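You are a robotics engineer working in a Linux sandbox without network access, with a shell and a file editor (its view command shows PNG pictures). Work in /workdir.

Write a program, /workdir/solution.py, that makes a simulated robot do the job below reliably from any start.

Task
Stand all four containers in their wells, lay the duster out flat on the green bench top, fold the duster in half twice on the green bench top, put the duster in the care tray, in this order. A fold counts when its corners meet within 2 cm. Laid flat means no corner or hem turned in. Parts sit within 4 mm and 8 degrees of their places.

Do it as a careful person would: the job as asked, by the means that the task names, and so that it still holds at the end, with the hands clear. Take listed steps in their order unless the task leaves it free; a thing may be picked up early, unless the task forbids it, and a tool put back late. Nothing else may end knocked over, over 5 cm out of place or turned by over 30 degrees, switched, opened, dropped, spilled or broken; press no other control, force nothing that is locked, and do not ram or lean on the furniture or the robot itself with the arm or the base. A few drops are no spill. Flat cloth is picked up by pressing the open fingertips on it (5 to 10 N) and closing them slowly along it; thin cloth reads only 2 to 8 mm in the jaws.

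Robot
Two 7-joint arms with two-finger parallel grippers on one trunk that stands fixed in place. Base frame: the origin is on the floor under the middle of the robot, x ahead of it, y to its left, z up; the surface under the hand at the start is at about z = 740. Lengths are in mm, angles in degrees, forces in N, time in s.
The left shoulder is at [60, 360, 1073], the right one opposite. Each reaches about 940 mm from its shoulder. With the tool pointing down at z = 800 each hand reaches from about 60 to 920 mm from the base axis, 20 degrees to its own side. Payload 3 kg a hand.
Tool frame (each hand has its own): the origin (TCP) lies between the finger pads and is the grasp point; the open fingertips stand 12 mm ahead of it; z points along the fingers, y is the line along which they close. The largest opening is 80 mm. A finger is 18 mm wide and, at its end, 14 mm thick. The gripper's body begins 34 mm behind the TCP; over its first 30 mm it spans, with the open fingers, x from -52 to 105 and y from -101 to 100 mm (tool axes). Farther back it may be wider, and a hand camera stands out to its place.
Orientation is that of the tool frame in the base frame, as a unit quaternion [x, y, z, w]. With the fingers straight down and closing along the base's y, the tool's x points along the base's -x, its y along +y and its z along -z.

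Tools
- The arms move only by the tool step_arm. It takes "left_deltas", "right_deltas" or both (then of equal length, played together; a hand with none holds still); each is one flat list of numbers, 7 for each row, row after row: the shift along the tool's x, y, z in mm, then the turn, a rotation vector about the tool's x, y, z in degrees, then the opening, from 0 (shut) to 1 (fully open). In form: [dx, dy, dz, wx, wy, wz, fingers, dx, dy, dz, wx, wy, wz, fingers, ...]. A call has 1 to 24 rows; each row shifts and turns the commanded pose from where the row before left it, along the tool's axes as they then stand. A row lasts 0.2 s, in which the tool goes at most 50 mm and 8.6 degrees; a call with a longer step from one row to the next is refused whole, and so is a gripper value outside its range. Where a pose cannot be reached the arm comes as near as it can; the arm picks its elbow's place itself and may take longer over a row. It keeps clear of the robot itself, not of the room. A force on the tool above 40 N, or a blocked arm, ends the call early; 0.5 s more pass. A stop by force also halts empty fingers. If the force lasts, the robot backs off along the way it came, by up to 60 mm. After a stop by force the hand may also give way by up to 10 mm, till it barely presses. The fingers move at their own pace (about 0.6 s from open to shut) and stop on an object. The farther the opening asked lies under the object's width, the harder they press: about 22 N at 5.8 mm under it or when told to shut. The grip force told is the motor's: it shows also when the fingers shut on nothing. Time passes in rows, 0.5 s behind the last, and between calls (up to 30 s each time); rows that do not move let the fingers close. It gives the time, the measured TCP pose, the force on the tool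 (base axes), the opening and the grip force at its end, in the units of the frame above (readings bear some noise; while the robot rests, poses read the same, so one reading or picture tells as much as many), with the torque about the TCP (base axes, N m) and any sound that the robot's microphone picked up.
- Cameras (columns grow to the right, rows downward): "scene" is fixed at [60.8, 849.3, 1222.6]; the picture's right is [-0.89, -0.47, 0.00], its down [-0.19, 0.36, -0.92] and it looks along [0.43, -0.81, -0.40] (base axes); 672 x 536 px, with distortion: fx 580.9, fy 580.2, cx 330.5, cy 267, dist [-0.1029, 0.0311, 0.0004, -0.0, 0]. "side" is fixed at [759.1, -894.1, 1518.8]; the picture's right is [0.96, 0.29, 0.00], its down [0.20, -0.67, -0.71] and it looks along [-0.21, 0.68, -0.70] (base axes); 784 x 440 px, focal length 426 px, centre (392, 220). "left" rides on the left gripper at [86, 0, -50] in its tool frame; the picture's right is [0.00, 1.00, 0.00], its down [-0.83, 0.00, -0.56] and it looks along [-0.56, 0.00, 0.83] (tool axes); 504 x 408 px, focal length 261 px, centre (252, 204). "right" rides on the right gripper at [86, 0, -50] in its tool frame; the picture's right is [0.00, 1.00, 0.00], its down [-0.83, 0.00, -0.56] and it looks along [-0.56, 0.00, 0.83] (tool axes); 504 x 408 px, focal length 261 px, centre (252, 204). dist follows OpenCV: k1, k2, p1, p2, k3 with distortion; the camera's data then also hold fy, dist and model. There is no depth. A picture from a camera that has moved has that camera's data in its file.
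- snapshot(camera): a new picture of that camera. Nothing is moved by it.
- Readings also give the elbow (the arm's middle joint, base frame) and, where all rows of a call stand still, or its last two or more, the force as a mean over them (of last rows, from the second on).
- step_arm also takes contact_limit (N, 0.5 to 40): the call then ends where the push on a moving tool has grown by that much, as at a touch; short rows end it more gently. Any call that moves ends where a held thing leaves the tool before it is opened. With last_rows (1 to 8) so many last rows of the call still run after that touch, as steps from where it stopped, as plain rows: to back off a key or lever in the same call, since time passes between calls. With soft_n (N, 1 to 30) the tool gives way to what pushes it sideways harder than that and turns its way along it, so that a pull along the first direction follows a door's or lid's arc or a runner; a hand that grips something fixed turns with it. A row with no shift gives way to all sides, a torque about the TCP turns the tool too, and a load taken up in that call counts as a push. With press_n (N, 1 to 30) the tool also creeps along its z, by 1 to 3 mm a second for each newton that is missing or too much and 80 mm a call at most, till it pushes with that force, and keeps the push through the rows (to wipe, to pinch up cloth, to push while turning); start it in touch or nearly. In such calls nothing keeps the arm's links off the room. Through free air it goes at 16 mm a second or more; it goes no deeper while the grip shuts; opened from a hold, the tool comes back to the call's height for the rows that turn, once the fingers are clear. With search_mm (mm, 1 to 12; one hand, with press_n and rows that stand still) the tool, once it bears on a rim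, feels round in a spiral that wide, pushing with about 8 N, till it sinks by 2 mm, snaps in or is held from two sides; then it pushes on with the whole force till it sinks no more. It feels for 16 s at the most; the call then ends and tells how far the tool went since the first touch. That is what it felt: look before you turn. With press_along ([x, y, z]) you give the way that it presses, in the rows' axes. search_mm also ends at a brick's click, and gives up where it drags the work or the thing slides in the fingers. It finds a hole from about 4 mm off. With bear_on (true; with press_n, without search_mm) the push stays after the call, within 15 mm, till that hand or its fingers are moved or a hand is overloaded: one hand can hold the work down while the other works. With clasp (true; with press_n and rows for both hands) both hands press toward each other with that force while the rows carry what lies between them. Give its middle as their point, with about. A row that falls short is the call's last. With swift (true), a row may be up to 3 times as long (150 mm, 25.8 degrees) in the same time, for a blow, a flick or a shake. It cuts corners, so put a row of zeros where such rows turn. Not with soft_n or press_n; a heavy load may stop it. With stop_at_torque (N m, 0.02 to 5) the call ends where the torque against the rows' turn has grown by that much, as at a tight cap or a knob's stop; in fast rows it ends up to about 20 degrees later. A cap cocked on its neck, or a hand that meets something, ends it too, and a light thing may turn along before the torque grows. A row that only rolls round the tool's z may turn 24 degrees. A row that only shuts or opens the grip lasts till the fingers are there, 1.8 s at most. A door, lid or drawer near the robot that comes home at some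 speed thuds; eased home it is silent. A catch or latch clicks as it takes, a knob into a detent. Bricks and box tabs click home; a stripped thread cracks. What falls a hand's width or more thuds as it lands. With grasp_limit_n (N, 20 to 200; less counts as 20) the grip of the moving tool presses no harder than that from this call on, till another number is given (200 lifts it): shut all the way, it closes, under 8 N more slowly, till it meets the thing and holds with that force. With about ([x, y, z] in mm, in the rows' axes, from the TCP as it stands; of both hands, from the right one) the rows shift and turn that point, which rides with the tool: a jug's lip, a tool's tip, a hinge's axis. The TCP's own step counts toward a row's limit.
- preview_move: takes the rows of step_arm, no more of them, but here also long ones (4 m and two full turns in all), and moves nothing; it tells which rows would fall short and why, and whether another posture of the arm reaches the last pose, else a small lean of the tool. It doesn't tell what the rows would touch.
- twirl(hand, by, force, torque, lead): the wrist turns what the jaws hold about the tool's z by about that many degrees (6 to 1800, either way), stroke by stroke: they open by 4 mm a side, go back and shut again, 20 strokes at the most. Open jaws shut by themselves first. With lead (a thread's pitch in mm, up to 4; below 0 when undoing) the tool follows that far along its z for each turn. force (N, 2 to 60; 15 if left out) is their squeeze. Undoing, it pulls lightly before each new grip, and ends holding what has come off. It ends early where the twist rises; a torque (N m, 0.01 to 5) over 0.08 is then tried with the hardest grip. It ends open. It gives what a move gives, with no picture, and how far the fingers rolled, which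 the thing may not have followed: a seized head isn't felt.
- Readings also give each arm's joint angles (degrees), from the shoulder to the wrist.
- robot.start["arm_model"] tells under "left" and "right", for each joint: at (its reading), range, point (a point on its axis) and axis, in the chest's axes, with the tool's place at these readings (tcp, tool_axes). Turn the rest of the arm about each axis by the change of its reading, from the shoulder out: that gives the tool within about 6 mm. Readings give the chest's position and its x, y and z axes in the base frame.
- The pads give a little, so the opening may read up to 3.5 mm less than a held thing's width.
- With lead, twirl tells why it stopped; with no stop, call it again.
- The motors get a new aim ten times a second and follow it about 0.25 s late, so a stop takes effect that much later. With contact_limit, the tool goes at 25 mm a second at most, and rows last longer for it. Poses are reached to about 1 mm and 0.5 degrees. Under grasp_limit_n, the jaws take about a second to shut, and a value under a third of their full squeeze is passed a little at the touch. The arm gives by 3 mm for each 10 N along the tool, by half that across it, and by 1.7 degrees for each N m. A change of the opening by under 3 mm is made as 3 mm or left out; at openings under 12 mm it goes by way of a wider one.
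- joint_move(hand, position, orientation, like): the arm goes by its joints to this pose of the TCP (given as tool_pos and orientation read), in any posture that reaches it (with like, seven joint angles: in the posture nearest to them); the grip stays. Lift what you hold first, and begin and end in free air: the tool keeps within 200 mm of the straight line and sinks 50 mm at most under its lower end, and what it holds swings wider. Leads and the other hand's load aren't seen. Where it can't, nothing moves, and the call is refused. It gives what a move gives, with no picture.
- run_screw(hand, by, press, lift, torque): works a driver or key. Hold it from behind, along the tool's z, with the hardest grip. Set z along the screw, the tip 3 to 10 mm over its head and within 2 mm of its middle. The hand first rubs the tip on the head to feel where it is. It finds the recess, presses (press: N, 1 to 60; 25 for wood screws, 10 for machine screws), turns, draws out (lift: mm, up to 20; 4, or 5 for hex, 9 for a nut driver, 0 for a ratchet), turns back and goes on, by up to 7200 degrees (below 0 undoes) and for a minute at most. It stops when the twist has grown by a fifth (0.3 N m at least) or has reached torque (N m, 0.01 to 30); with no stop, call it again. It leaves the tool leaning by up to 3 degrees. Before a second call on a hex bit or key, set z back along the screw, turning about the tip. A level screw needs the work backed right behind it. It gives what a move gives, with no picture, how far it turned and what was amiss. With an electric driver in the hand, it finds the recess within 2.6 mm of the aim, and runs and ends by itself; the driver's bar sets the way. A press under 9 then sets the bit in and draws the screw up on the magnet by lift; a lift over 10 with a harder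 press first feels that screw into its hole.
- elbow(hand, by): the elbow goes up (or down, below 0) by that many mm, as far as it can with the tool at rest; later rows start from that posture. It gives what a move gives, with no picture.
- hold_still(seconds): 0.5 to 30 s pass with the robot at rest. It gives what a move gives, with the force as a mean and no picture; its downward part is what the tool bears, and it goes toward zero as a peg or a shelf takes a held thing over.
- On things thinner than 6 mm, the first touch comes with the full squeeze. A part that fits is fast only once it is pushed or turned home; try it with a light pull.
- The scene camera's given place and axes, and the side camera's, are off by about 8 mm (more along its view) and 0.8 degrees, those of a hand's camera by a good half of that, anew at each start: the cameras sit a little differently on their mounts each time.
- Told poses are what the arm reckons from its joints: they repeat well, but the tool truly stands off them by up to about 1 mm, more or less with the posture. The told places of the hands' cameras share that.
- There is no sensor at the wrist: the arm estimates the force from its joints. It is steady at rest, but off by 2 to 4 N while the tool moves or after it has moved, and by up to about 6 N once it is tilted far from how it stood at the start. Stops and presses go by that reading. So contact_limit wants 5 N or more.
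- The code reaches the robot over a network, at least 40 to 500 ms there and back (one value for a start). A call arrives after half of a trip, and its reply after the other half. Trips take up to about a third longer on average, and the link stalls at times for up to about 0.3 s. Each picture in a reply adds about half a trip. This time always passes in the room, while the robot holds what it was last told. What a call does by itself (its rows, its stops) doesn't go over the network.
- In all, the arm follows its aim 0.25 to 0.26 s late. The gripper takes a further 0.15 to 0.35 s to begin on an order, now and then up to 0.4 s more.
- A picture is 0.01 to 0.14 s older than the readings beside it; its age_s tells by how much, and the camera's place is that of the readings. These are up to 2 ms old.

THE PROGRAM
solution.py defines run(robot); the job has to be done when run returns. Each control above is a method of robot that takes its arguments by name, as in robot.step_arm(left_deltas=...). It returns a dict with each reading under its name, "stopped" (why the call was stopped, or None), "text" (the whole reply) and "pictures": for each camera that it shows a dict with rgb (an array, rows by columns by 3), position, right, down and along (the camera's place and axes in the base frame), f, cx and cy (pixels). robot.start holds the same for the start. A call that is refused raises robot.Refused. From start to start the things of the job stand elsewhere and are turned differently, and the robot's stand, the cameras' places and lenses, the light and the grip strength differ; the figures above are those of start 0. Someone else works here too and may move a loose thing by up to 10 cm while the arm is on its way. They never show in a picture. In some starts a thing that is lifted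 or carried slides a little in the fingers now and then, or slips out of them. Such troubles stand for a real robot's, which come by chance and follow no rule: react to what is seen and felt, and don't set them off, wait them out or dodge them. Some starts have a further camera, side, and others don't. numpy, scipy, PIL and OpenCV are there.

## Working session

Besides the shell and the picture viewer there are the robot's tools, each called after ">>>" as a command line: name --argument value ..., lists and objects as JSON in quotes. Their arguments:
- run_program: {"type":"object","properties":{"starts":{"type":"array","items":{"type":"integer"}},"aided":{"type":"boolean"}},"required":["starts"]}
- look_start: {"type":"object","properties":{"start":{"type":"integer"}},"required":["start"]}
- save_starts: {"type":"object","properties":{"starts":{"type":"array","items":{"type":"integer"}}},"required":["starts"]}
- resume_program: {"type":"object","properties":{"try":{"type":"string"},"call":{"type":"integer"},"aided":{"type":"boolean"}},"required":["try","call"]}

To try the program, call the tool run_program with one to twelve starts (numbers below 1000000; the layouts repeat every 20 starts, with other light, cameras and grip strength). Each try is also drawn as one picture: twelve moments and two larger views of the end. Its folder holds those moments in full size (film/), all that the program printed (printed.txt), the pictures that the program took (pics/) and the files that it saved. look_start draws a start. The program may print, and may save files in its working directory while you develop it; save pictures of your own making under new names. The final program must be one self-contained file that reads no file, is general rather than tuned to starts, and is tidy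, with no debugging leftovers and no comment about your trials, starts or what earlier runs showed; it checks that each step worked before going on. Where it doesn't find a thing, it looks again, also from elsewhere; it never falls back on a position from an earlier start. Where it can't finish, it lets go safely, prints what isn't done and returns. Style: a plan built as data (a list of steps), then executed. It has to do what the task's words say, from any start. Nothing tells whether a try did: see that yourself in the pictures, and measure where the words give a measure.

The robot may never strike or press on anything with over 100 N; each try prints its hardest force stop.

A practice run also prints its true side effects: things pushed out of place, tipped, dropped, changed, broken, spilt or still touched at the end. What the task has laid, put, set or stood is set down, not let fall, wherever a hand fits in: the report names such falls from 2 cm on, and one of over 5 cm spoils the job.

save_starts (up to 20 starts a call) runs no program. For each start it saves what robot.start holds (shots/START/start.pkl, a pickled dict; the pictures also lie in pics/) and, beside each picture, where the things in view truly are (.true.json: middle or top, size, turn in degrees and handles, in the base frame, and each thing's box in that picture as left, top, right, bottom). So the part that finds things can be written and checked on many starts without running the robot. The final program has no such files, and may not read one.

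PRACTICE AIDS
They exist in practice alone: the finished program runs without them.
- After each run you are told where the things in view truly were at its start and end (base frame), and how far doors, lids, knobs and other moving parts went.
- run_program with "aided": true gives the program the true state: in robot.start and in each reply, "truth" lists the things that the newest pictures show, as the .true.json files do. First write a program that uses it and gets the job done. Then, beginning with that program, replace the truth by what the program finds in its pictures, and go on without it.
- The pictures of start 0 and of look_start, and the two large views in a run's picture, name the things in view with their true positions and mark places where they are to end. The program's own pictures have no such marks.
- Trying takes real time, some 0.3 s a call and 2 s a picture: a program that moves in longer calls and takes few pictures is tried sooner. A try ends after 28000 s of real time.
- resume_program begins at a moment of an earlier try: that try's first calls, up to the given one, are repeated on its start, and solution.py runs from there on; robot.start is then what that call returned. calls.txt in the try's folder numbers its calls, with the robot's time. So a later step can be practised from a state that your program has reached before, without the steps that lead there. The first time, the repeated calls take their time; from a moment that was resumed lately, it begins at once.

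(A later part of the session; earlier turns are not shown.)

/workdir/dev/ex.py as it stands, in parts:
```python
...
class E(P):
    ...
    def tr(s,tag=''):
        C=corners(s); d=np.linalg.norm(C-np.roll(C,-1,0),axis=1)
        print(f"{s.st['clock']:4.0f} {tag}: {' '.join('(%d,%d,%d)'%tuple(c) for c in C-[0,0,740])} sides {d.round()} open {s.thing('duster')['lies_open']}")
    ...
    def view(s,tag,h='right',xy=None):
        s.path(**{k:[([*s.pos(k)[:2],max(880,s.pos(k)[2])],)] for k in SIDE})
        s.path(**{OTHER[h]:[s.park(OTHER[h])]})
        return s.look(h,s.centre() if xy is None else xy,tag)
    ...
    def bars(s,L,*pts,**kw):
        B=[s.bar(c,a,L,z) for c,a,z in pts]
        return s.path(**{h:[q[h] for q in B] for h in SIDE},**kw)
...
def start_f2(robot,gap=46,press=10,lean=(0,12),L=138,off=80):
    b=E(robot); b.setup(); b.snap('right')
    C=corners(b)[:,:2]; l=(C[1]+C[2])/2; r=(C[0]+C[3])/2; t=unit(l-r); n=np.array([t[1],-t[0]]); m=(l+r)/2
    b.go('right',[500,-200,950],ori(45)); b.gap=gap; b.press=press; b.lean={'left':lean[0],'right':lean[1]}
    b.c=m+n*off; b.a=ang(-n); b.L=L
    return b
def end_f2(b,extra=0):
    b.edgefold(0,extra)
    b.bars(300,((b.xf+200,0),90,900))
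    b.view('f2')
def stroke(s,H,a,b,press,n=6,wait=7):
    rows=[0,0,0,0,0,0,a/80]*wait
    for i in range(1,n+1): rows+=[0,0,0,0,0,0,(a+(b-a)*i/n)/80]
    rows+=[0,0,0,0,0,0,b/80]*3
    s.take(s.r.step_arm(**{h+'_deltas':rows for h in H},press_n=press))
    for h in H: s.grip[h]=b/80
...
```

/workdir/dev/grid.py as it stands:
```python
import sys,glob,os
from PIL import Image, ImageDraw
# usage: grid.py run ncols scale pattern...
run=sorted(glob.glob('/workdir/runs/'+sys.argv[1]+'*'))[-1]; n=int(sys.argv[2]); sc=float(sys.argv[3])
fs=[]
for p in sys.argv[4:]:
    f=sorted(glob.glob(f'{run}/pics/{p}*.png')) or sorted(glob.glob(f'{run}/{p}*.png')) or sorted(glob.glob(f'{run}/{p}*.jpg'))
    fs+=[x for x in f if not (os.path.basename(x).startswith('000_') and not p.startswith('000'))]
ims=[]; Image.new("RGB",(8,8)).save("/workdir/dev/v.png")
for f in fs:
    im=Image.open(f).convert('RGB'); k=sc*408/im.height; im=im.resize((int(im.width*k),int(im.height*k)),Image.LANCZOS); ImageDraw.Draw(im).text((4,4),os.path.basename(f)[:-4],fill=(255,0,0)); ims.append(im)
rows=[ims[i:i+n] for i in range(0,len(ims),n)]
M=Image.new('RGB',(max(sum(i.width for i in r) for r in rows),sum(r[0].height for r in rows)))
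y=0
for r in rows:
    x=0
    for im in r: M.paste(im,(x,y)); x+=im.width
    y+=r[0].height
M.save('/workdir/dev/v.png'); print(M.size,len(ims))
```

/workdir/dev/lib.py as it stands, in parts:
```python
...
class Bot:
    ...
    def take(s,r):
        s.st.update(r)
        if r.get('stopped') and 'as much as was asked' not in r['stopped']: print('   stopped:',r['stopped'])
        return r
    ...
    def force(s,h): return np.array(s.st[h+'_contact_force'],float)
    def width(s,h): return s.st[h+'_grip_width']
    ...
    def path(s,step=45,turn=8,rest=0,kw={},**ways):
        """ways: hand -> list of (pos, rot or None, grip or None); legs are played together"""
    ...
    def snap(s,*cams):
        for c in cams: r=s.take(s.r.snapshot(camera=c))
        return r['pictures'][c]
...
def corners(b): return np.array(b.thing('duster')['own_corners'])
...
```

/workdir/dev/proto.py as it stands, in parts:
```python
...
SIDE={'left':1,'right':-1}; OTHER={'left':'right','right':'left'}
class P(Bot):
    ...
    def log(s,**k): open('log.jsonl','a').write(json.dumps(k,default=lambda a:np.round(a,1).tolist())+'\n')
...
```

View /workdir/dev/v.png

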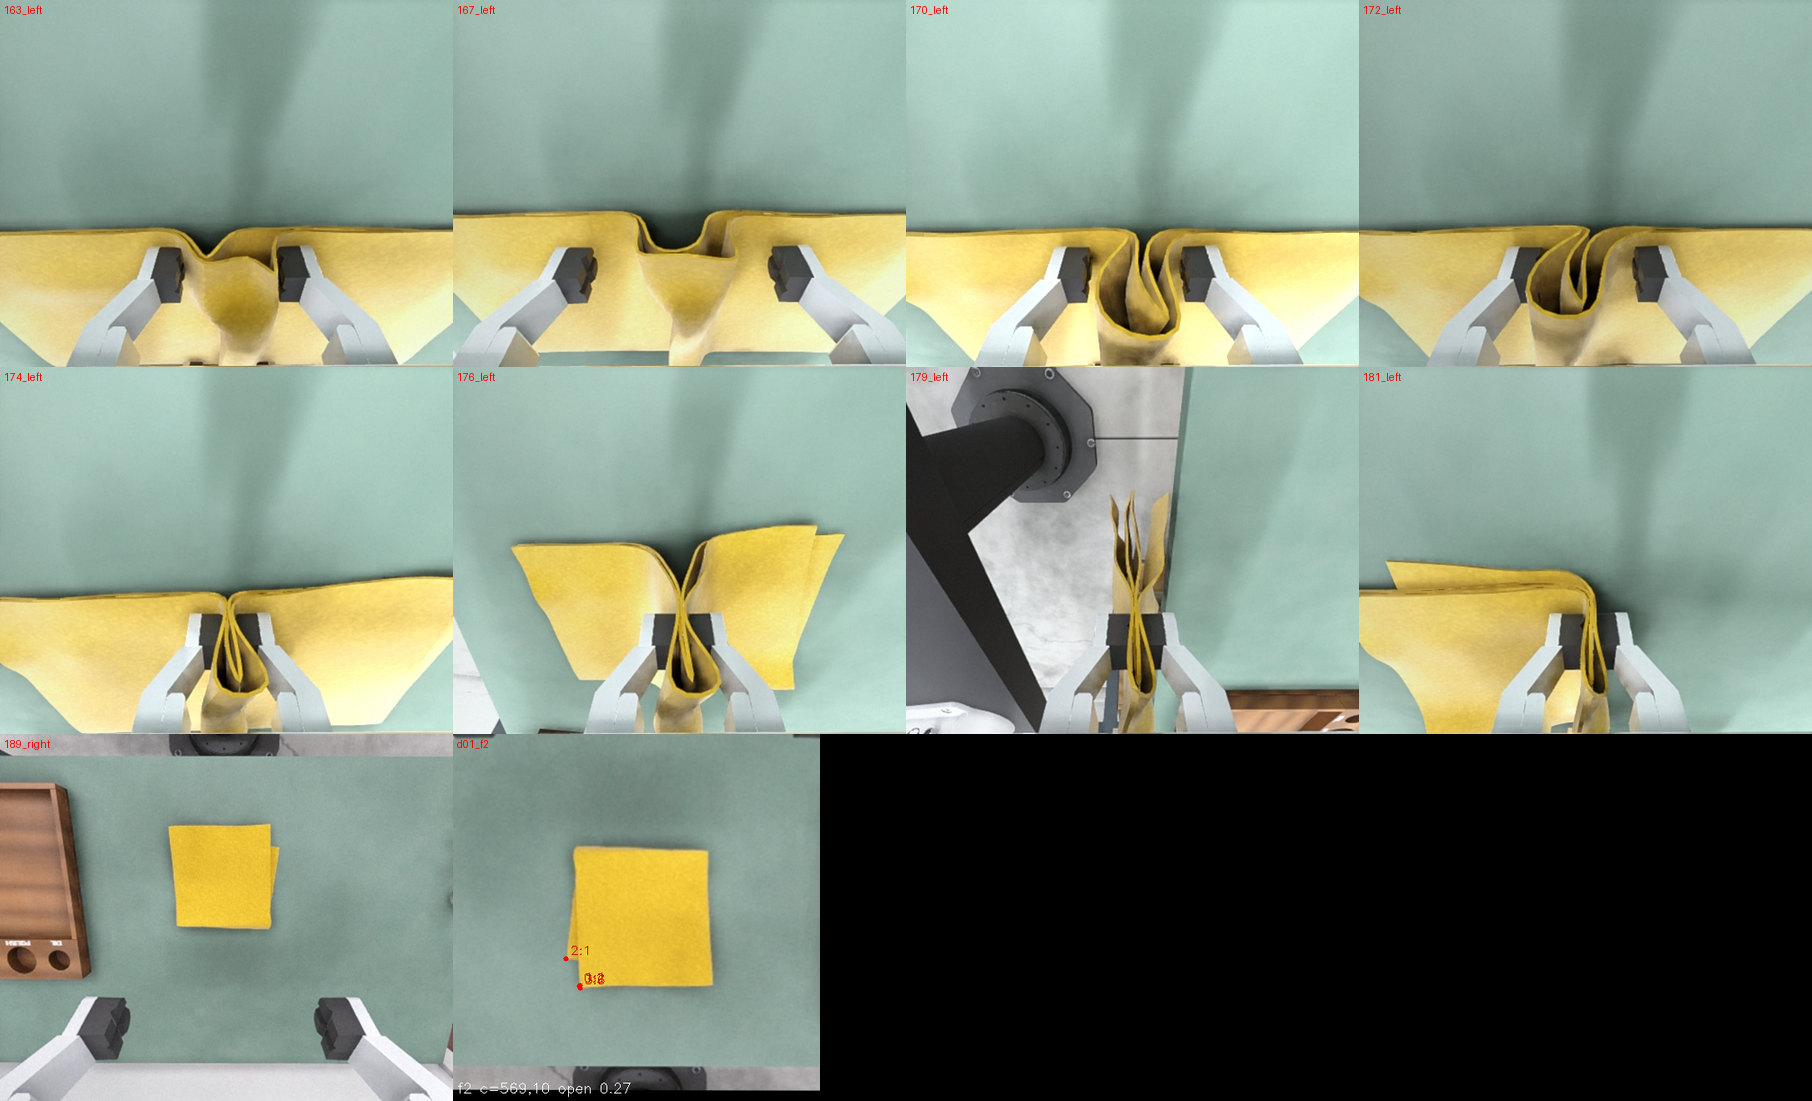

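```bash
cd /workdir; grep -h "pinch" runs/011_start*/printed.txt | sed 's/.*pinch//' | cut -c1-110 | head -30; python - <<'E'
import json,glob
T=[(j['gap'],j['press'],j['pre']) for f in glob.glob('/workdir/runs/011_start*/log.jsonl') for j in map(json.loads,open(f))]
import numpy as np
print(len(T)); print(np.round([t[2][2] for t in T],2)); print(np.round([t[2][1] for t in T],0))
E
cat > solution.py <<'E'
import sys; sys.path.insert(0,'/workdir/dev')
from ex import *
def run(robot):
    b=start_f2(robot,lean=(0,10),L=136); h='left'; H=list(SIDE)
    b.grip={k:1 for k in H}
    b.bars(300,(b.c,b.a,880)); b.bars(b.L,(b.c,b.a,800),(b.c,b.a,760),step=30,rest=3)
    def rd(t):
        R=b.rot(h); print(t,b.pos(h),'F',R.inv().apply(b.force(h)),'T',np.round(R.inv().apply(b.st[h+'_ft_torque']),3).tolist(),'tilt',np.round((ori(b.a-180).inv()*R).as_rotvec(degrees=True),2).tolist())
    rd('free')
    for p in(5,10,20):
        b.take(robot.step_arm(left_deltas=[0,0,0,0,0,0,1]*10,press_n=p)); rd(p)
    for r in(-2,-1,0,1,2):
        b.go(h,[*b.pos(h)[:2],762],ori(b.a-180,0,r),rest=2); rd('free')
        b.take(robot.step_arm(left_deltas=[0,0,0,0,0,0,1]*10,press_n=10)); rd('roll %d'%r)
E
```

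```text
 heap right [ 709.6 -378.1] err [0.6 0.1] z,F,T [779.9   5.9   0. ] w 48.2 0.0
 heap right [ 709.1 -377.7] err [-0.1  0.5] z,F,T [780.2   6.5  -0.1] w 0.0 0.0
 heap right [ 709.6 -379.1] err [0.6 0.6] z,F,T [780.4   6.8   0.1] w 5.6 0.0
 heap right [ 710.2 -375.6] err [ 3.1 -0.8] z,F,T [779.8   6.5  -0.3] w 0.0 0.0
 heap right [ 562.1 -297.7] err [ 0.1 -0.4] z,F,T [753.8  10.    0.1] w 2.4 2.4
 Q left [634. -15.] err [-0.3  0.7] z,F,T [753.7   9.1   0.2] w 6.4 4.5
 hem0 left [567.4  23.5] err [-0.  -0.6] z,F,T [754.4  10.1   0.4] w 2.6 2.6
 hem0 right [ 766.7 -114.1] err [-0.6  0.3] z,F,T [754.   10.6  -0. ] w 5.4 3.5
 hem1 left [724.1  87.1] err [-0.  -1.2] z,F,T [754.4  10.8   0.2] w 5.6 2.6
 hem1 right [686.9 -77.5] err [-0.4  0.5] z,F,T [753.9  10.2  -0.4] w 5.8 5.1
 hem2 left [556.6  52.2] err [ 0.5 -0.1] z,F,T [754.2  10.3  -0.1] w 9.4 2.7
 hem2 right [ 567.2 -141.9] err [-0.2 -0.1] z,F,T [753.4   9.5   0.4] w 9.8 3.4
 heap right [491.4 -78.2] err [-0.1 -0.3] z,F,T [754.    9.8   0.2] w 13.4 12.6
 tip left [574.8  18.4] err [0.3 0.3] z,F,T [754.2   9.1   0.1] w 0.0 0.0
 heap right [ 625.2 -258.2] err [-0.2  0.7] z,F,T [754.2   9.3  -0.2] w 7.2 5.1
 tip left [556.7 -16.2] err [-0.2 -0.6] z,F,T [754.1  10.6   0.2] w 2.6 2.6
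 Q right [655.  28.] err [-0.3  0.9] z,F,T [828.1   1.4   0.1] w 53.0 0.0
 Q right [516.  20.] err [-0.7  1.5] z,F,T [754.2  11.5  -0.2] w 2.2 2.2
 hem0 left [770.2  99.9] err [-0.7  0.3] z,F,T [755.    8.4   0.3] w 6.1 3.4
 hem0 right [578.6  30.9] err [0.2 0.2] z,F,T [753.5   9.5  -0.2] w 5.8 3.4
 heap right [ 819.9 -417.9] err [0.6 0.4] z,F,T [779.1   6.   -0.1] w 0.0 0.0
 heap right [ 814.3 -415.5] err [-0.3  0.2] z,F,T [779.1   6.1   0.1] w 25.2 0.0
 heap right [ 817.5 -416.4] err [-1.5 -0.8] z,F,T [779.8   4.9  -0.2] w 12.5 0.0
 heap right [ 813.4 -414.5] err [1.6 0.8] z,F,T [779.7   6.1  -0. ] w 13.0 0.0
 heap right [ 562.2 -406.7] err [ 0.5 -0.7] z,F,T [780.2  10.6  -0.1] w 57.9 0.0
 heap right [ 562.9 -409.1] err [0.1 0.5] z,F,T [780.3  10.1   0.4] w 33.7 0.0
 heap right [ 559.9 -397.9] err [ 0.2 -1. ] z,F,T [780.    9.7  -0.1] w 34.3 0.0
 heap right [ 372.8 -393.8] err [-0.4  0. ] z,F,T [760.   10.5  -0.1] w 69.7 0.0
 heap right [ 733.7 -373.1] err [ 0.9 -0.4] z,F,T [780.7   6.6  -0.1] w 30.1 0.0
 heap right [ 581.1 -116.7] err [0.1 0.6] z,F,T [754.8   6.1   0.2] w 3.7 3.6
107
[-0.15 -0.34 -0.18 -0.07 -0.08 -0.16  0.25  0.23 -0.22  0.17  0.02  0.2
 -0.43  0.15 -0.37 -0.05  0.    0.09  0.16 -0.24 -0.86  0.36 -0.18  0.09
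 -0.17  0.27  0.13  0.07 -0.05 -0.19  0.23 -0.16 -0.08  0.39 -0.08 -0.08
  0.05  0.16  0.37 -0.    0.16 -0.39 -0.05  0.43  0.16  0.09 -0.18  0.21
  0.12 -0.21  0.26 -0.16 -0.3   0.26  0.2  -0.01  0.38  0.02 -0.18 -0.14
  0.15 -0.22  0.04  0.31  0.31  0.2   0.27 -0.04  0.01  0.01 -0.1   0.07
  0.45 -0.11  0.09 -0.16 -0.04  0.   -0.11  0.08 -0.3  -0.13  0.25  0.49
  0.02  0.03  0.05  0.31  0.02  0.14 -0.    1.49  0.79  0.35  0.04 -0.24
 -0.    0.19 -0.45  0.11  0.11 -0.14  0.26  0.34 -0.11  0.2   0.23]
[10.  9. 10.  9.  6.  2.  6.  6.  5.  6.  8.  6.  6.  9. 10.  9.  9. 10.
 10. 10. 11. 10. 10.  9. -1. 10. 11. 11. 10. 10.  8. 12. 11. 10. 10. 10.
 10.  9. 10. 11. 11. 10. 10. 10. 10.  9.  9. 11.  1. 12.  8. 10.  9. 10.
 11. 10.  9. 10. 10.  6.  6.  6.  5.  5.  5.  4.  5.  6.  7.  6. -1.  6.
  6.  6.  6.  5.  6.  6.  6.  7.  6.  7.  6.  6.  5.  5.  6.  5.  6.  6.
  6.  8.  7.  9. 10. 11.  9. 11. 12. 10.  9. 10. 10. 10. 13. 10. 10.]
```

>>> resume_program --try "025_start4" --call 116 --aided true

```text
start 4: the program ran to its end; ended at 339 s after 17 calls; force stops 0; side effects: ca cloth is still touched; picture: runs/033_start4/film.png
truly, at the start (base frame, mm): light oil bottle middle [764.0, 28.0, 790.0], turned -125.0 degrees; metal polish pot middle [679.0, 311.0, 766.0], turned -30.0 degrees; grease tub middle [585.0, 169.0, 770.0], turned 25.0 degrees; wax stick middle [575.0, 347.0, 771.0], turned -132.0 degrees; duster middle [690.0, -43.0, 760.0], its own corners [[676.0, -68.0, 741.0], [673.0, 66.0, 742.0], [662.0, -48.0, 817.0], [657.0, -173.0, 741.0]], 23% lying open; green bench top top [660.0, -35.0, 740.0], turned 90.0 degrees; care tray top [554.0, -350.0, 748.0], turned 90.0 degrees; care tray middle [585.0, -350.0, 754.0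], turned -90.0 degrees
truly, at the end (base frame, mm): light oil bottle middle [430.0, 403.0, 790.0], turned -126.0 degrees; metal polish pot middle [597.0, 406.0, 766.0], turned -30.0 degrees; grease tub middle [523.0, 404.0, 770.0], turned 26.0 degrees; wax stick middle [481.0, 405.0, 771.0], turned -134.0 degrees; duster middle [558.0, 16.0, 741.0], its own corners [[388.0, 46.0, 741.0], [694.0, 126.0, 741.0], [690.0, 128.0, 746.0], [386.0, 46.0, 744.0]], 52% lying open; green bench top top [660.0, -35.0, 740.0], turned 90.0 degrees; care tray top [554.0, -350.0, 748.0], turned 90.0 degrees; care tray middle [585.0, -350.0, 754.0], turned -90.0 degrees
truly, parts that move: light switch rocker turns from -7 (shut) to 7 (open) degrees: 7 at the start, 7 to 7 on the way, 7 at the end
free [543.5  74.6 759.7] F [-1.4  0.2 -0.7] T [0.071, 0.122, 0.01] tilt [0.16, 0.02, 0.07]
5 [543.7  74.5 755.4] F [-0.1 -0.  -4.4] T [0.144, 0.08, -0.01] tilt [0.16, 0.02, 0.07]
10 [544.2  74.2 755. ] F [ 0.2  1.1 -9.5] T [0.227, -0.074, 0.06] tilt [-0.07, -0.09, -0.02]
20 [544.2  74.2 754.8] F [  3.5  -2.4 -21.7] T [0.257, 0.048, 0.079] tilt [-0.05, -0.25, -0.02]
free [543.8  74.2 755.9] F [-0.9  0.6 -7.5] T [0.503, 0.093, -0.027] tilt [-1.24, 0.08, 0.07]
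roll -2 [543.9  74.  755.9] F [  1.2  -0.8 -10.5] T [0.656, -0.053, 0.002] tilt [-1.35, 0.31, -0.02]
free [542.8  74.1 758.3] F [ 0.7  0.2 -0.4] T [0.066, -0.014, -0.0] tilt [-1.76, 0.34, -0.02]
roll -1 [543.6  74.5 755.6] F [-1.3 -1.  -9.5] T [0.627, 0.055, -0.07] tilt [-0.96, -0.13, -0.02]
free [542.9  74.5 758.6] F [-0.4  1.5  0.7] T [0.201, -0.02, 0.151] tilt [-0.52, 0.26, -0.02]
roll 0 [543.5  74.4 754.9] F [  0.7  -1.8 -10.3] T [0.409, -0.099, 0.031] tilt [-0.18, 0.14, 0.14]
free [543.   74.7 758.6] F [-0.  -0.7 -0.3] T [0.118, 0.022, 0.12] tilt [0.46, 0.22, 0.14]
roll 1 [543.8  74.  755.1] F [  0.6  -1.  -10.3] T [-0.003, 0.01, 0.08] tilt [0.16, 0.02, 0.14]
free [543.   74.9 757.9] F [-0.  -0.7 -0.4] T [-0.064, 0.088, 0.046] tilt [2.34, 0.23, 0.14]
roll 2 [544.2  74.2 756. ] F [ -0.1  -0.9 -10.3] T [-0.231, 0.012, 0.029] tilt [1.38, 0.1, 0.14]
```

```bash
cd /workdir; cat > solution.py <<'E'
import sys; sys.path.insert(0,'/workdir/dev')
from ex import *
def run(robot):
    b=start_f2(robot,lean=(0,15),L=137); h='left'; H=list(SIDE)
    b.grip={k:1 for k in H}
    b.bars(300,(b.c,b.a,880)); b.bars(b.L,(b.c,b.a,800),(b.c,b.a,760),step=30,rest=1)
    b.stroke(H,80,42,17); b.snap(h); b.tr('s1'); print(b.st['left_ft_torque'],b.force(h))
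    b.path(step=20,**{k:[(b.pos(k)+[0,0,14],)] for k in H}); b.grip={k:1 for k in H}; b.bars(b.L,(b.c,b.a,763),rest=2)
    b.stroke(H,80,0,17,n=10); b.snap(h); b.tr('s2'); print(b.width(h),b.width('right'))
    b.path(step=20,**{k:[(b.pos(k)+[0,0,14],)] for k in H})
    b.bars(b.L,(b.c,b.a,820),step=15,rest=1); b.snap(h); b.tr('up')
    end_f2(b)
E
```

```text
(no output)
```

>>> resume_program --try "025_start4" --call 116 --aided true

```text
start 4: the program ran to its end; ended at 356 s after 24 calls; force stops 0; side effects: none; picture: runs/034_start4/film.png
truly, at the start (base frame, mm): light oil bottle middle [764.0, 28.0, 790.0], turned -125.0 degrees; metal polish pot middle [679.0, 311.0, 766.0], turned -30.0 degrees; grease tub middle [585.0, 169.0, 770.0], turned 25.0 degrees; wax stick middle [575.0, 347.0, 771.0], turned -132.0 degrees; duster middle [690.0, -43.0, 760.0], its own corners [[676.0, -68.0, 741.0], [673.0, 66.0, 742.0], [662.0, -48.0, 817.0], [657.0, -173.0, 741.0]], 23% lying open; green bench top top [660.0, -35.0, 740.0], turned 90.0 degrees; care tray top [554.0, -350.0, 748.0], turned 90.0 degrees; care tray middle [585.0, -350.0, 754.0], turned -90.0 degrees
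truly, at the end (base frame, mm): light oil bottle middle [430.0, 403.0, 790.0], turned -126.0 degrees; metal polish pot middle [597.0, 406.0, 766.0], turned -30.0 degrees; grease tub middle [523.0, 404.0, 770.0], turned 26.0 degrees; wax stick middle [481.0, 405.0, 771.0], turned -134.0 degrees; duster middle [551.0, 6.0, 746.0], its own corners [[468.0, 78.0, 742.0], [475.0, 69.0, 741.0], [500.0, 87.0, 741.0], [467.0, 78.0, 746.0]], 26% lying open; green bench top top [660.0, -35.0, 740.0], turned 90.0 degrees; care tray top [554.0, -350.0, 748.0], turned 90.0 degrees; light switch rocker middle [933.0, 250.0, 1193.0], turned to 7.0 degrees (shut -7.0, open 7.0)
truly, parts that move: light switch rocker turns from -7 (shut) to 7 (open) degrees: 7 at the start, 7 to 7 on the way, 7 at the end
 315 s1: (408,52,1) (676,123,1) (673,124,6) (406,53,4) sides [277.   6. 276.   4.] open 0.46
[0.06, 0.29, -0.05] [-1.3  0.9 18.1]
 328 s2: (444,63,1) (644,116,2) (639,116,7) (442,62,5) sides [207.   7. 204.   5.] open 0.35
6.4 8.0
 332 up: (466,75,1) (607,106,1) (598,110,2) (464,74,3) sides [144.  10. 139.   3.] open 0.25
 338 hang: (354,76,-12) (353,70,-12) (371,82,8) (343,77,-11) sides [ 6. 29. 34. 11.] open 0.07
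 342 laid: (469,79,2) (476,69,1) (502,88,1) (468,79,6) sides [12. 32. 36.  4.] open 0.2
 355 f2: (468,78,2) (475,69,1) (500,87,1) (467,78,6) sides [11. 31. 35.  4.] open 0.26
```

```bash
cd /workdir; python dev/grid.py 034 4 .8 16 17 18 19 d01
```

```text
(1612, 652) 7
```

View /workdir/dev/v.png

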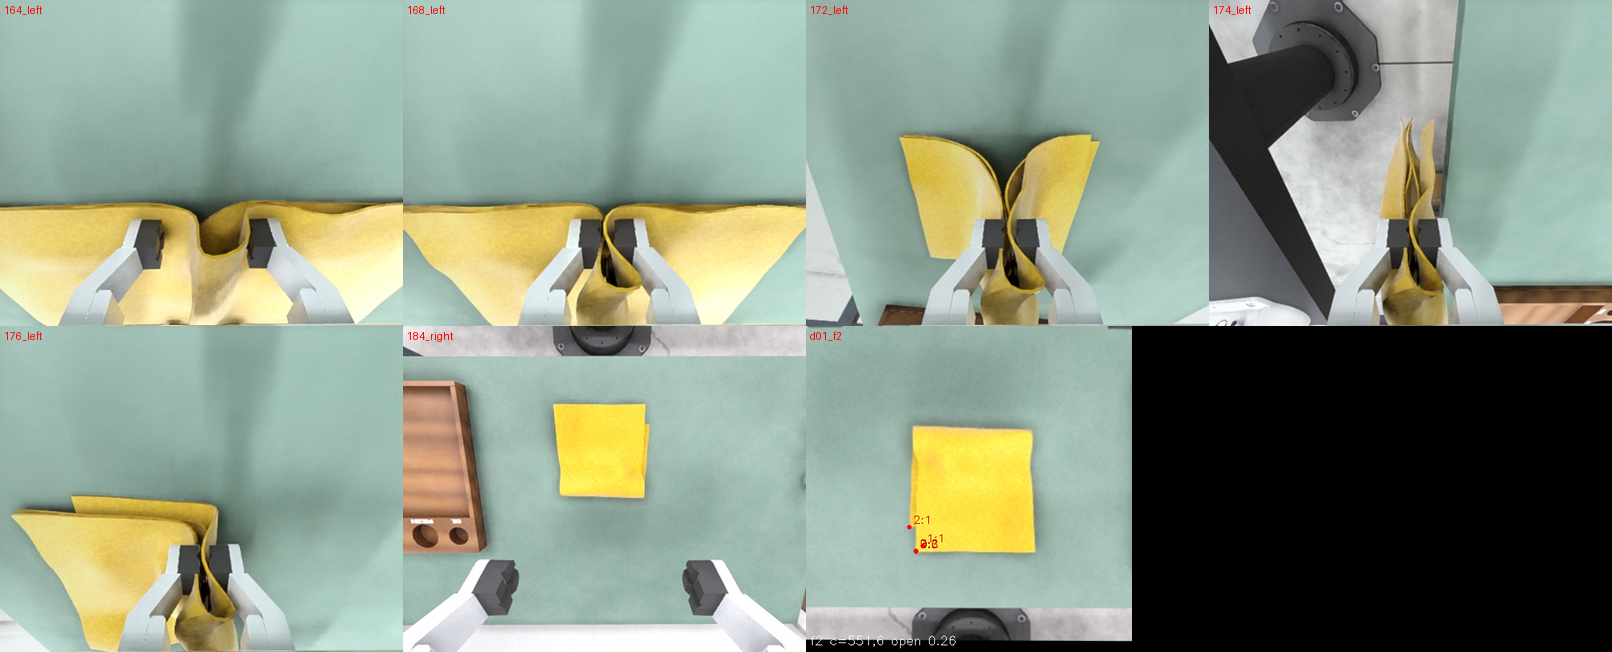

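```bash
cd /workdir; python - <<'E'
from PIL import Image
M=Image.new('RGB',(1600,1200))
for i,n in enumerate([168,172,174,176]):
    im=Image.open(f'runs/034_start4/pics/{n}_left.png').crop((110,140,420,408) if n!=176 else (0,150,330,408)).resize((760,600),Image.LANCZOS); M.paste(im,(i%2*800,i//2*600))
M.save('dev/v.png')
E
```

```text
(no output)
```

View /workdir/dev/v.png

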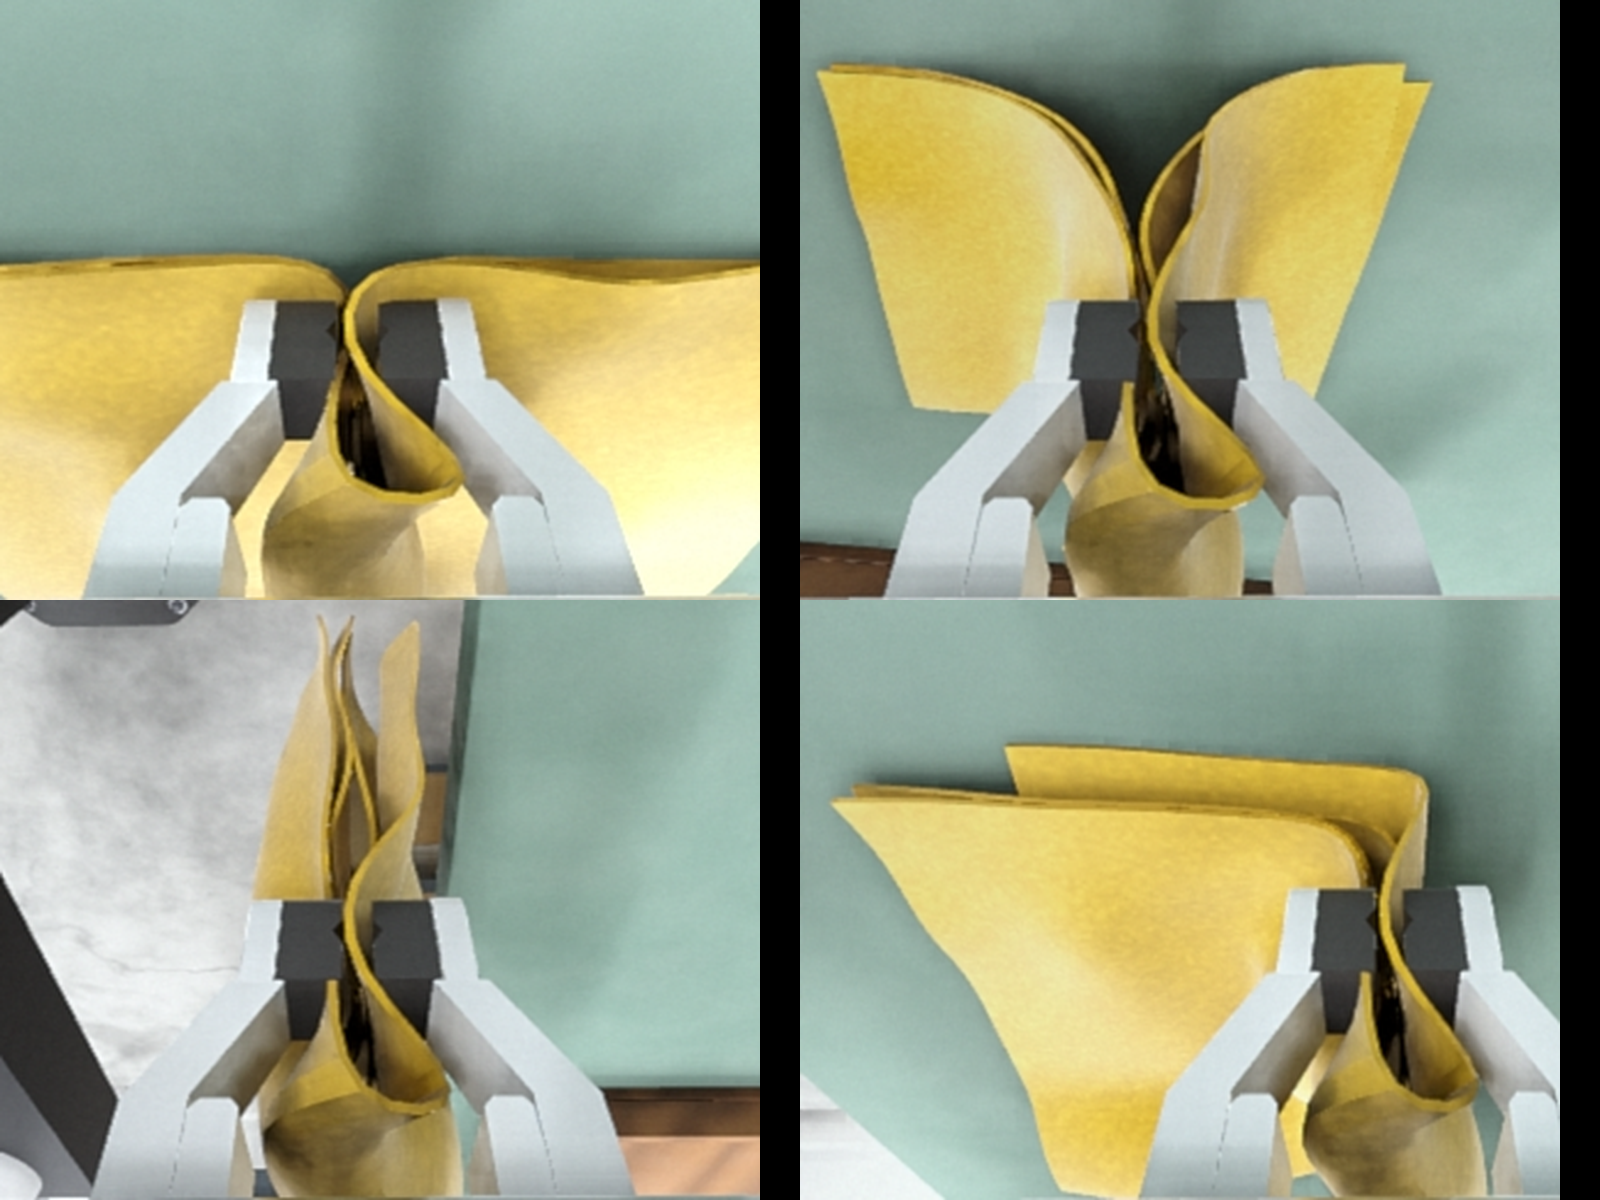

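```bash
cd /workdir; cat >> dev/ex.py <<'E'
def ells(s,tag):
    C=corners(s); p=s.pos('left'); t=s.rot('left').apply([0,1,0]); n=s.rot('left').apply([1,0,0])
    print(f"{s.st['clock']:4.0f} {tag}: along",((C-p)@t).round(),'out',((C-p)@n).round(),'down',(p[2]-12-C[:,2]).round(),'w',s.width('left'),s.width('right'),'L',np.linalg.norm(p-s.pos('right')).round(1))
E.ells=ells
def up(s,H,dz,step=20,rest=0): s.path(step=step,rest=rest,**{k:[(s.pos(k)+[0,0,dz],)] for k in H})
E.up=up
def end_f2(b,extra=0,tilt=0):
    s=b; v=(s.pos('left')-s.pos('right'))[:2]; L=np.linalg.norm(v)+extra; a0=ang(v); c0=(s.pos('left')+s.pos('right'))[:2]/2
    st=np.array([s.xf-45,0]); a=90; d=np.array([1,0])
    s.bars(L,(c0,a0,810),(c0,a0,900),*[(c0+(st-c0)*f,a0+(a-a0)*f,900) for f in(.33,.66,1)],(st,a,840),step=30,rest=3); s.snap('right'); s.snap('left'); s.ells('hang')
    s.bars(L,*[(st+d*k,a,zz) for k,zz in((90,825),(170,778),(230,762))],step=25,rest=1); s.snap('left'); s.ells('laid')
    s.path(rest=1,**{h:[(None,None,.45)] for h in SIDE})
    s.path(step=15,**{h:[([*(s.pos(h)[:2]+d*12),810],)] for h in SIDE})
    b.bars(300,((b.xf+200,0),90,900))
    b.view('f2'); C=corners(b); print('SPREAD',max(np.linalg.norm(a-c) for a in C for c in C).round())
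E
cat > solution.py <<'E'
import sys; sys.path.insert(0,'/workdir/dev')
from ex import *
def run(robot):
    b=start_f2(robot,lean=(0,15),L=134,off=79); h='left'; H=list(SIDE)
    b.grip={k:1 for k in H}
    b.bars(300,(b.c,b.a,880)); b.bars(b.L,(b.c,b.a,800),(b.c,b.a,759),step=30,rest=1); b.snap(h); b.ells('s0')
    b.stroke(H,80,42,17); b.snap(h); b.ells('s1')
    b.up(H,12); b.grip={k:1 for k in H}; b.bars(b.L,(b.c,b.a,761),rest=2)
    b.stroke(H,80,36,17); b.snap(h); b.ells('s2')
    b.up(H,9,rest=1); b.snap(h); b.ells('eased')
    b.path(**{k:[(None,None,g) for g in(.35,.25,.15,0,0,0)] for k in H}); b.snap(h); b.ells('shut')
    end_f2(b)
E
```

```text
(no output)
```

>>> resume_program --try "025_start4" --call 116 --aided true

```text
start 4: the program ran to its end; ended at 354 s after 27 calls; force stops 0; side effects: none; picture: runs/035_start4/film.png
truly, at the start (base frame, mm): light oil bottle middle [764.0, 28.0, 790.0], turned -125.0 degrees; metal polish pot middle [679.0, 311.0, 766.0], turned -30.0 degrees; grease tub middle [585.0, 169.0, 770.0], turned 25.0 degrees; wax stick middle [575.0, 347.0, 771.0], turned -132.0 degrees; duster middle [690.0, -43.0, 760.0], its own corners [[676.0, -68.0, 741.0], [673.0, 66.0, 742.0], [662.0, -48.0, 817.0], [657.0, -173.0, 741.0]], 23% lying open; green bench top top [660.0, -35.0, 740.0], turned 90.0 degrees; care tray top [554.0, -350.0, 748.0], turned 90.0 degrees; care tray middle [585.0, -350.0, 754.0], turned -90.0 degrees
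truly, at the end (base frame, mm): light oil bottle middle [430.0, 403.0, 790.0], turned -126.0 degrees; metal polish pot middle [597.0, 406.0, 766.0], turned -30.0 degrees; grease tub middle [523.0, 404.0, 770.0], turned 26.0 degrees; wax stick middle [481.0, 405.0, 771.0], turned -134.0 degrees; duster middle [550.0, 9.0, 745.0], its own corners [[479.0, 85.0, 742.0], [462.0, 70.0, 741.0], [485.0, 87.0, 741.0], [476.0, 84.0, 748.0]], 27% lying open; green bench top top [660.0, -35.0, 740.0], turned 90.0 degrees; care tray top [554.0, -350.0, 748.0], turned 90.0 degrees; light switch rocker middle [933.0, 250.0, 1193.0], turned to 7.0 degrees (shut -7.0, open 7.0)
truly, parts that move: light switch rocker turns from -7 (shut) to 7 (open) degrees: 7 at the start, 7 to 7 on the way, 7 at the end
 309 s0: along [-157.  159.  157. -159.] out [12. 12. 15. 14.] down [6. 6. 1. 3.] w 80.0 80.0 L 132.4
 315 s1: along [-138.  138.  137. -139.] out [15. 16. 17. 16.] down [ 2.  2. -3. -2.] w 40.8 40.8 L 129.5
 323 s2: along [-114.  118.  115. -116.] out [14. 12. 14. 15.] down [ 2.  2. -3. -1.] w 35.2 35.2 L 132.6
 325 eased: along [-113.  118.  116. -115.] out [15. 13. 14. 15.] down [ 3.  2. -2. -0.] w 34.8 35.2 L 132.3
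 330 shut: along [-96. 108. 100. -97.] out [27. 21. 24. 27.] down [ 4.  3. -3.  1.] w 7.2 3.6 L 132.4
 335 hang: along [ -1.   2.  15. -20.] out [28. 16. 26. 23.] down [ 98. 119.  98.  98.] w 6.4 3.6 L 132.6
 340 laid: along [ -94. -112.  -89.  -97.] out [19.  4. 21. 18.] down [12. 13. 13.  6.] w 6.4 3.6 L 132.3
 353 f2: (479,85,2) (462,70,1) (485,87,1) (476,84,8) sides [23. 29. 12.  7.] open 0.27
SPREAD 29.0
```

```bash
cd /workdir; python dev/grid.py 035 5 .75 16 17 18 19 d01
```

```text
(1890, 612) 10
```

View /workdir/dev/v.png

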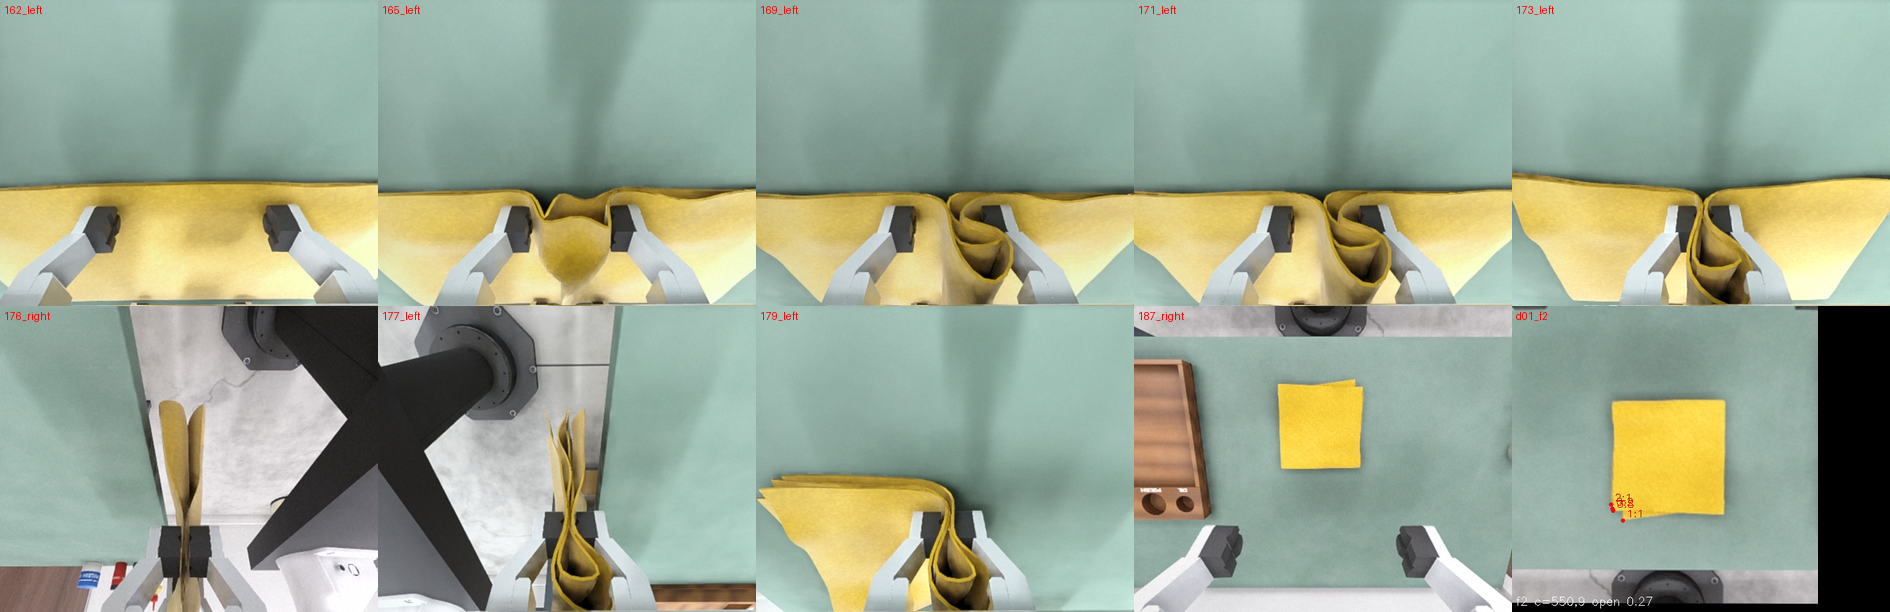

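```bash
cd /workdir; cat >> dev/ex.py <<'E'
def variant():
    import os; return int(os.path.basename(os.getcwd())[:3])
E
cat > solution.py <<'E'
import sys; sys.path.insert(0,'/workdir/dev')
from ex import *
def run(robot):
    gap,press,ll,off=[(64,17,0,79),(64,12,12,81),(78,17,0,79)][variant()-36]; print(gap,press,ll,off)
    b=start_f2(robot,lean=(ll,15),L=136,off=off); h='left'; H=list(SIDE)
    b.grip={k:gap/80 for k in H}
    b.bars(300,(b.c,b.a,880)); b.bars(b.L,(b.c,b.a,800),(b.c,b.a,759),step=30,rest=1)
    b.stroke(H,gap,0,press,n=8); b.snap(h); b.ells('s1')
    b.up(H,14,rest=1)
    end_f2(b,2)
E
```

```text
(no output)
```

>>> resume_program --try "025_start4" --call 116 --aided true

```text
start 4: the program ran to its end; ended at 343 s after 19 calls; force stops 0; side effects: none; picture: runs/036_start4/film.png
truly, at the start (base frame, mm): light oil bottle middle [764.0, 28.0, 790.0], turned -125.0 degrees; metal polish pot middle [679.0, 311.0, 766.0], turned -30.0 degrees; grease tub middle [585.0, 169.0, 770.0], turned 25.0 degrees; wax stick middle [575.0, 347.0, 771.0], turned -132.0 degrees; duster middle [690.0, -43.0, 760.0], its own corners [[676.0, -68.0, 741.0], [673.0, 66.0, 742.0], [662.0, -48.0, 817.0], [657.0, -173.0, 741.0]], 23% lying open; green bench top top [660.0, -35.0, 740.0], turned 90.0 degrees; care tray top [554.0, -350.0, 748.0], turned 90.0 degrees; care tray middle [585.0, -350.0, 754.0], turned -90.0 degrees
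truly, at the end (base frame, mm): light oil bottle middle [430.0, 403.0, 790.0], turned -126.0 degrees; metal polish pot middle [597.0, 406.0, 766.0], turned -30.0 degrees; grease tub middle [523.0, 404.0, 770.0], turned 26.0 degrees; wax stick middle [481.0, 405.0, 771.0], turned -134.0 degrees; duster middle [541.0, 4.0, 747.0], its own corners [[430.0, 61.0, 741.0], [604.0, 84.0, 742.0], [592.0, 87.0, 746.0], [442.0, 70.0, 745.0]], 28% lying open; green bench top top [660.0, -35.0, 740.0], turned 90.0 degrees; care tray top [554.0, -350.0, 748.0], turned 90.0 degrees
truly, parts that move: light switch rocker turns from -7 (shut) to 7 (open) degrees: 7 at the start, 7 to 7 on the way, 7 at the end
64 17 0 79
 320 s1: along [-136.  133.  129. -136.] out [11. 19. 20. 10.] down [ 2.  1. -2. -2.] w 6.8 6.8 L 131.0
   stopped: stopped in row 2 (left hand): the arm was blocked (arm near the other arm); the commanded pose is now the measured one
   stopped: stopped in row 2 (left hand): the arm was blocked (arm near the other arm); the commanded pose is now the measured one
 323 hang: along [-145.  148.  139. -139.] out [11.  7. 11. 14.] down [9. 8. 5. 6.] w 2.4 3.2 L 130.4
 328 laid: along [-149.   33.   23. -137.] out [-0. 12. 17.  9.] down [9. 8. 7. 6.] w 2.4 3.2 L 134.0
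 342 f2: (430,61,1) (604,84,2) (592,87,6) (442,70,5) sides [176.  13. 151.  16.] open 0.28
SPREAD 176.0
```

>>> resume_program --try "025_start4" --call 116 --aided true

```text
start 4: the program ran to its end; ended at 347 s after 19 calls; force stops 0; side effects: none; picture: runs/037_start4/film.png
truly, at the start (base frame, mm): light oil bottle middle [764.0, 28.0, 790.0], turned -125.0 degrees; metal polish pot middle [679.0, 311.0, 766.0], turned -30.0 degrees; grease tub middle [585.0, 169.0, 770.0], turned 25.0 degrees; wax stick middle [575.0, 347.0, 771.0], turned -132.0 degrees; duster middle [690.0, -43.0, 760.0], its own corners [[676.0, -68.0, 741.0], [673.0, 66.0, 742.0], [662.0, -48.0, 817.0], [657.0, -173.0, 741.0]], 23% lying open; green bench top top [660.0, -35.0, 740.0], turned 90.0 degrees; care tray top [554.0, -350.0, 748.0], turned 90.0 degrees; care tray middle [585.0, -350.0, 754.0], turned -90.0 degrees
truly, at the end (base frame, mm): light oil bottle middle [430.0, 403.0, 790.0], turned -126.0 degrees; metal polish pot middle [597.0, 406.0, 766.0], turned -30.0 degrees; grease tub middle [523.0, 404.0, 770.0], turned 26.0 degrees; wax stick middle [481.0, 405.0, 771.0], turned -134.0 degrees; duster middle [531.0, 21.0, 745.0], its own corners [[455.0, 97.0, 742.0], [455.0, 93.0, 741.0], [476.0, 103.0, 741.0], [456.0, 96.0, 747.0]], 26% lying open; green bench top top [660.0, -35.0, 740.0], turned 90.0 degrees; care tray top [554.0, -350.0, 748.0], turned 90.0 degrees
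truly, parts that move: light switch rocker turns from -7 (shut) to 7 (open) degrees: 7 at the start, 7 to 7 on the way, 7 at the end
64 12 12 81
 320 s1: along [-131.  138.  136. -133.] out [19. 16. 16. 18.] down [ 4.  2. -0. -0.] w 6.0 2.4 L 130.8
 328 hang: along [ -5.  -2.  27. -12.] out [40. 39. 46. 46.] down [148. 149. 135. 133.] w 3.2 2.4 L 133.2
 332 laid: along [-130. -130. -109. -125.] out [35. 31. 41. 35.] down [10. 11. 11.  4.] w 3.2 2.4 L 133.7
 346 f2: (455,97,2) (455,93,1) (476,103,1) (456,96,7) sides [ 4. 23. 22.  5.] open 0.26
SPREAD 23.0
```

>>> resume_program --try "025_start4" --call 116 --aided true

```text
start 4: the program ran to its end; ended at 342 s after 19 calls; force stops 0; side effects: none; picture: runs/038_start4/film.png
truly, at the start (base frame, mm): light oil bottle middle [764.0, 28.0, 790.0], turned -125.0 degrees; metal polish pot middle [679.0, 311.0, 766.0], turned -30.0 degrees; grease tub middle [585.0, 169.0, 770.0], turned 25.0 degrees; wax stick middle [575.0, 347.0, 771.0], turned -132.0 degrees; duster middle [690.0, -43.0, 760.0], its own corners [[676.0, -68.0, 741.0], [673.0, 66.0, 742.0], [662.0, -48.0, 817.0], [657.0, -173.0, 741.0]], 23% lying open; green bench top top [660.0, -35.0, 740.0], turned 90.0 degrees; care tray top [554.0, -350.0, 748.0], turned 90.0 degrees; care tray middle [585.0, -350.0, 754.0], turned -90.0 degrees
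truly, at the end (base frame, mm): light oil bottle middle [430.0, 403.0, 790.0], turned -126.0 degrees; metal polish pot middle [597.0, 406.0, 766.0], turned -30.0 degrees; grease tub middle [523.0, 404.0, 770.0], turned 26.0 degrees; wax stick middle [481.0, 405.0, 771.0], turned -134.0 degrees; duster middle [536.0, 12.0, 746.0], its own corners [[458.0, 93.0, 742.0], [465.0, 78.0, 741.0], [495.0, 97.0, 741.0], [457.0, 93.0, 746.0]], 28% lying open; green bench top top [660.0, -35.0, 740.0], turned 90.0 degrees; care tray top [554.0, -350.0, 748.0], turned 90.0 degrees
truly, parts that move: light switch rocker turns from -7 (shut) to 7 (open) degrees: 7 at the start, 7 to 7 on the way, 7 at the end
78 17 0 79
 315 s1: along [-125.  128.  122. -127.] out [14. 12. 14. 16.] down [ 2.  1. -4. -2.] w 11.6 13.2 L 133.2
 323 hang: along [  1.  -2.  11. -52.] out [ 8. -8. 10.  5.] down [144. 142. 117. 127.] w 4.0 12.8 L 135.9
 328 laid: along [-127. -120.  -91. -128.] out [26. 11. 30. 26.] down [10. 11. 11.  6.] w 4.0 12.8 L 135.1
 341 f2: (458,93,2) (465,78,1) (495,97,1) (457,93,6) sides [17. 36. 39.  4.] open 0.28
SPREAD 39.0
```

```bash
cd /workdir; cat > solution.py <<'E'
import sys; sys.path.insert(0,'/workdir/dev')
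from ex import *
def run(robot):
    g1,t1,g2,t2,press,ll,off=[(48,20,80,14,13,10,80),(48,14,72,0,12,10,80)][variant()-39]
    b=start_f2(robot,lean=(ll,15),L=138,off=off); h='left'; H=list(SIDE)
    b.grip={k:g1/80 for k in H}
    b.bars(300,(b.c,b.a,880)); b.bars(b.L,(b.c,b.a,800),(b.c,b.a,759),step=30,rest=1)
    b.stroke(H,g1,t1,press,n=4); b.snap(h); b.ells('s1')
    b.up(H,10); b.grip={k:g2/80 for k in H}; b.bars(b.L,(b.c,b.a,761),rest=2)
    b.stroke(H,g2,t2,press,n=8); b.snap(h); b.ells('s2')
    b.up(H,7,rest=1)
    if t2: b.path(**{k:[(None,None,0)]*3 for k in H}); b.snap(h); b.ells('shut')
    end_f2(b,2)
E
```

```text
(no output)
```

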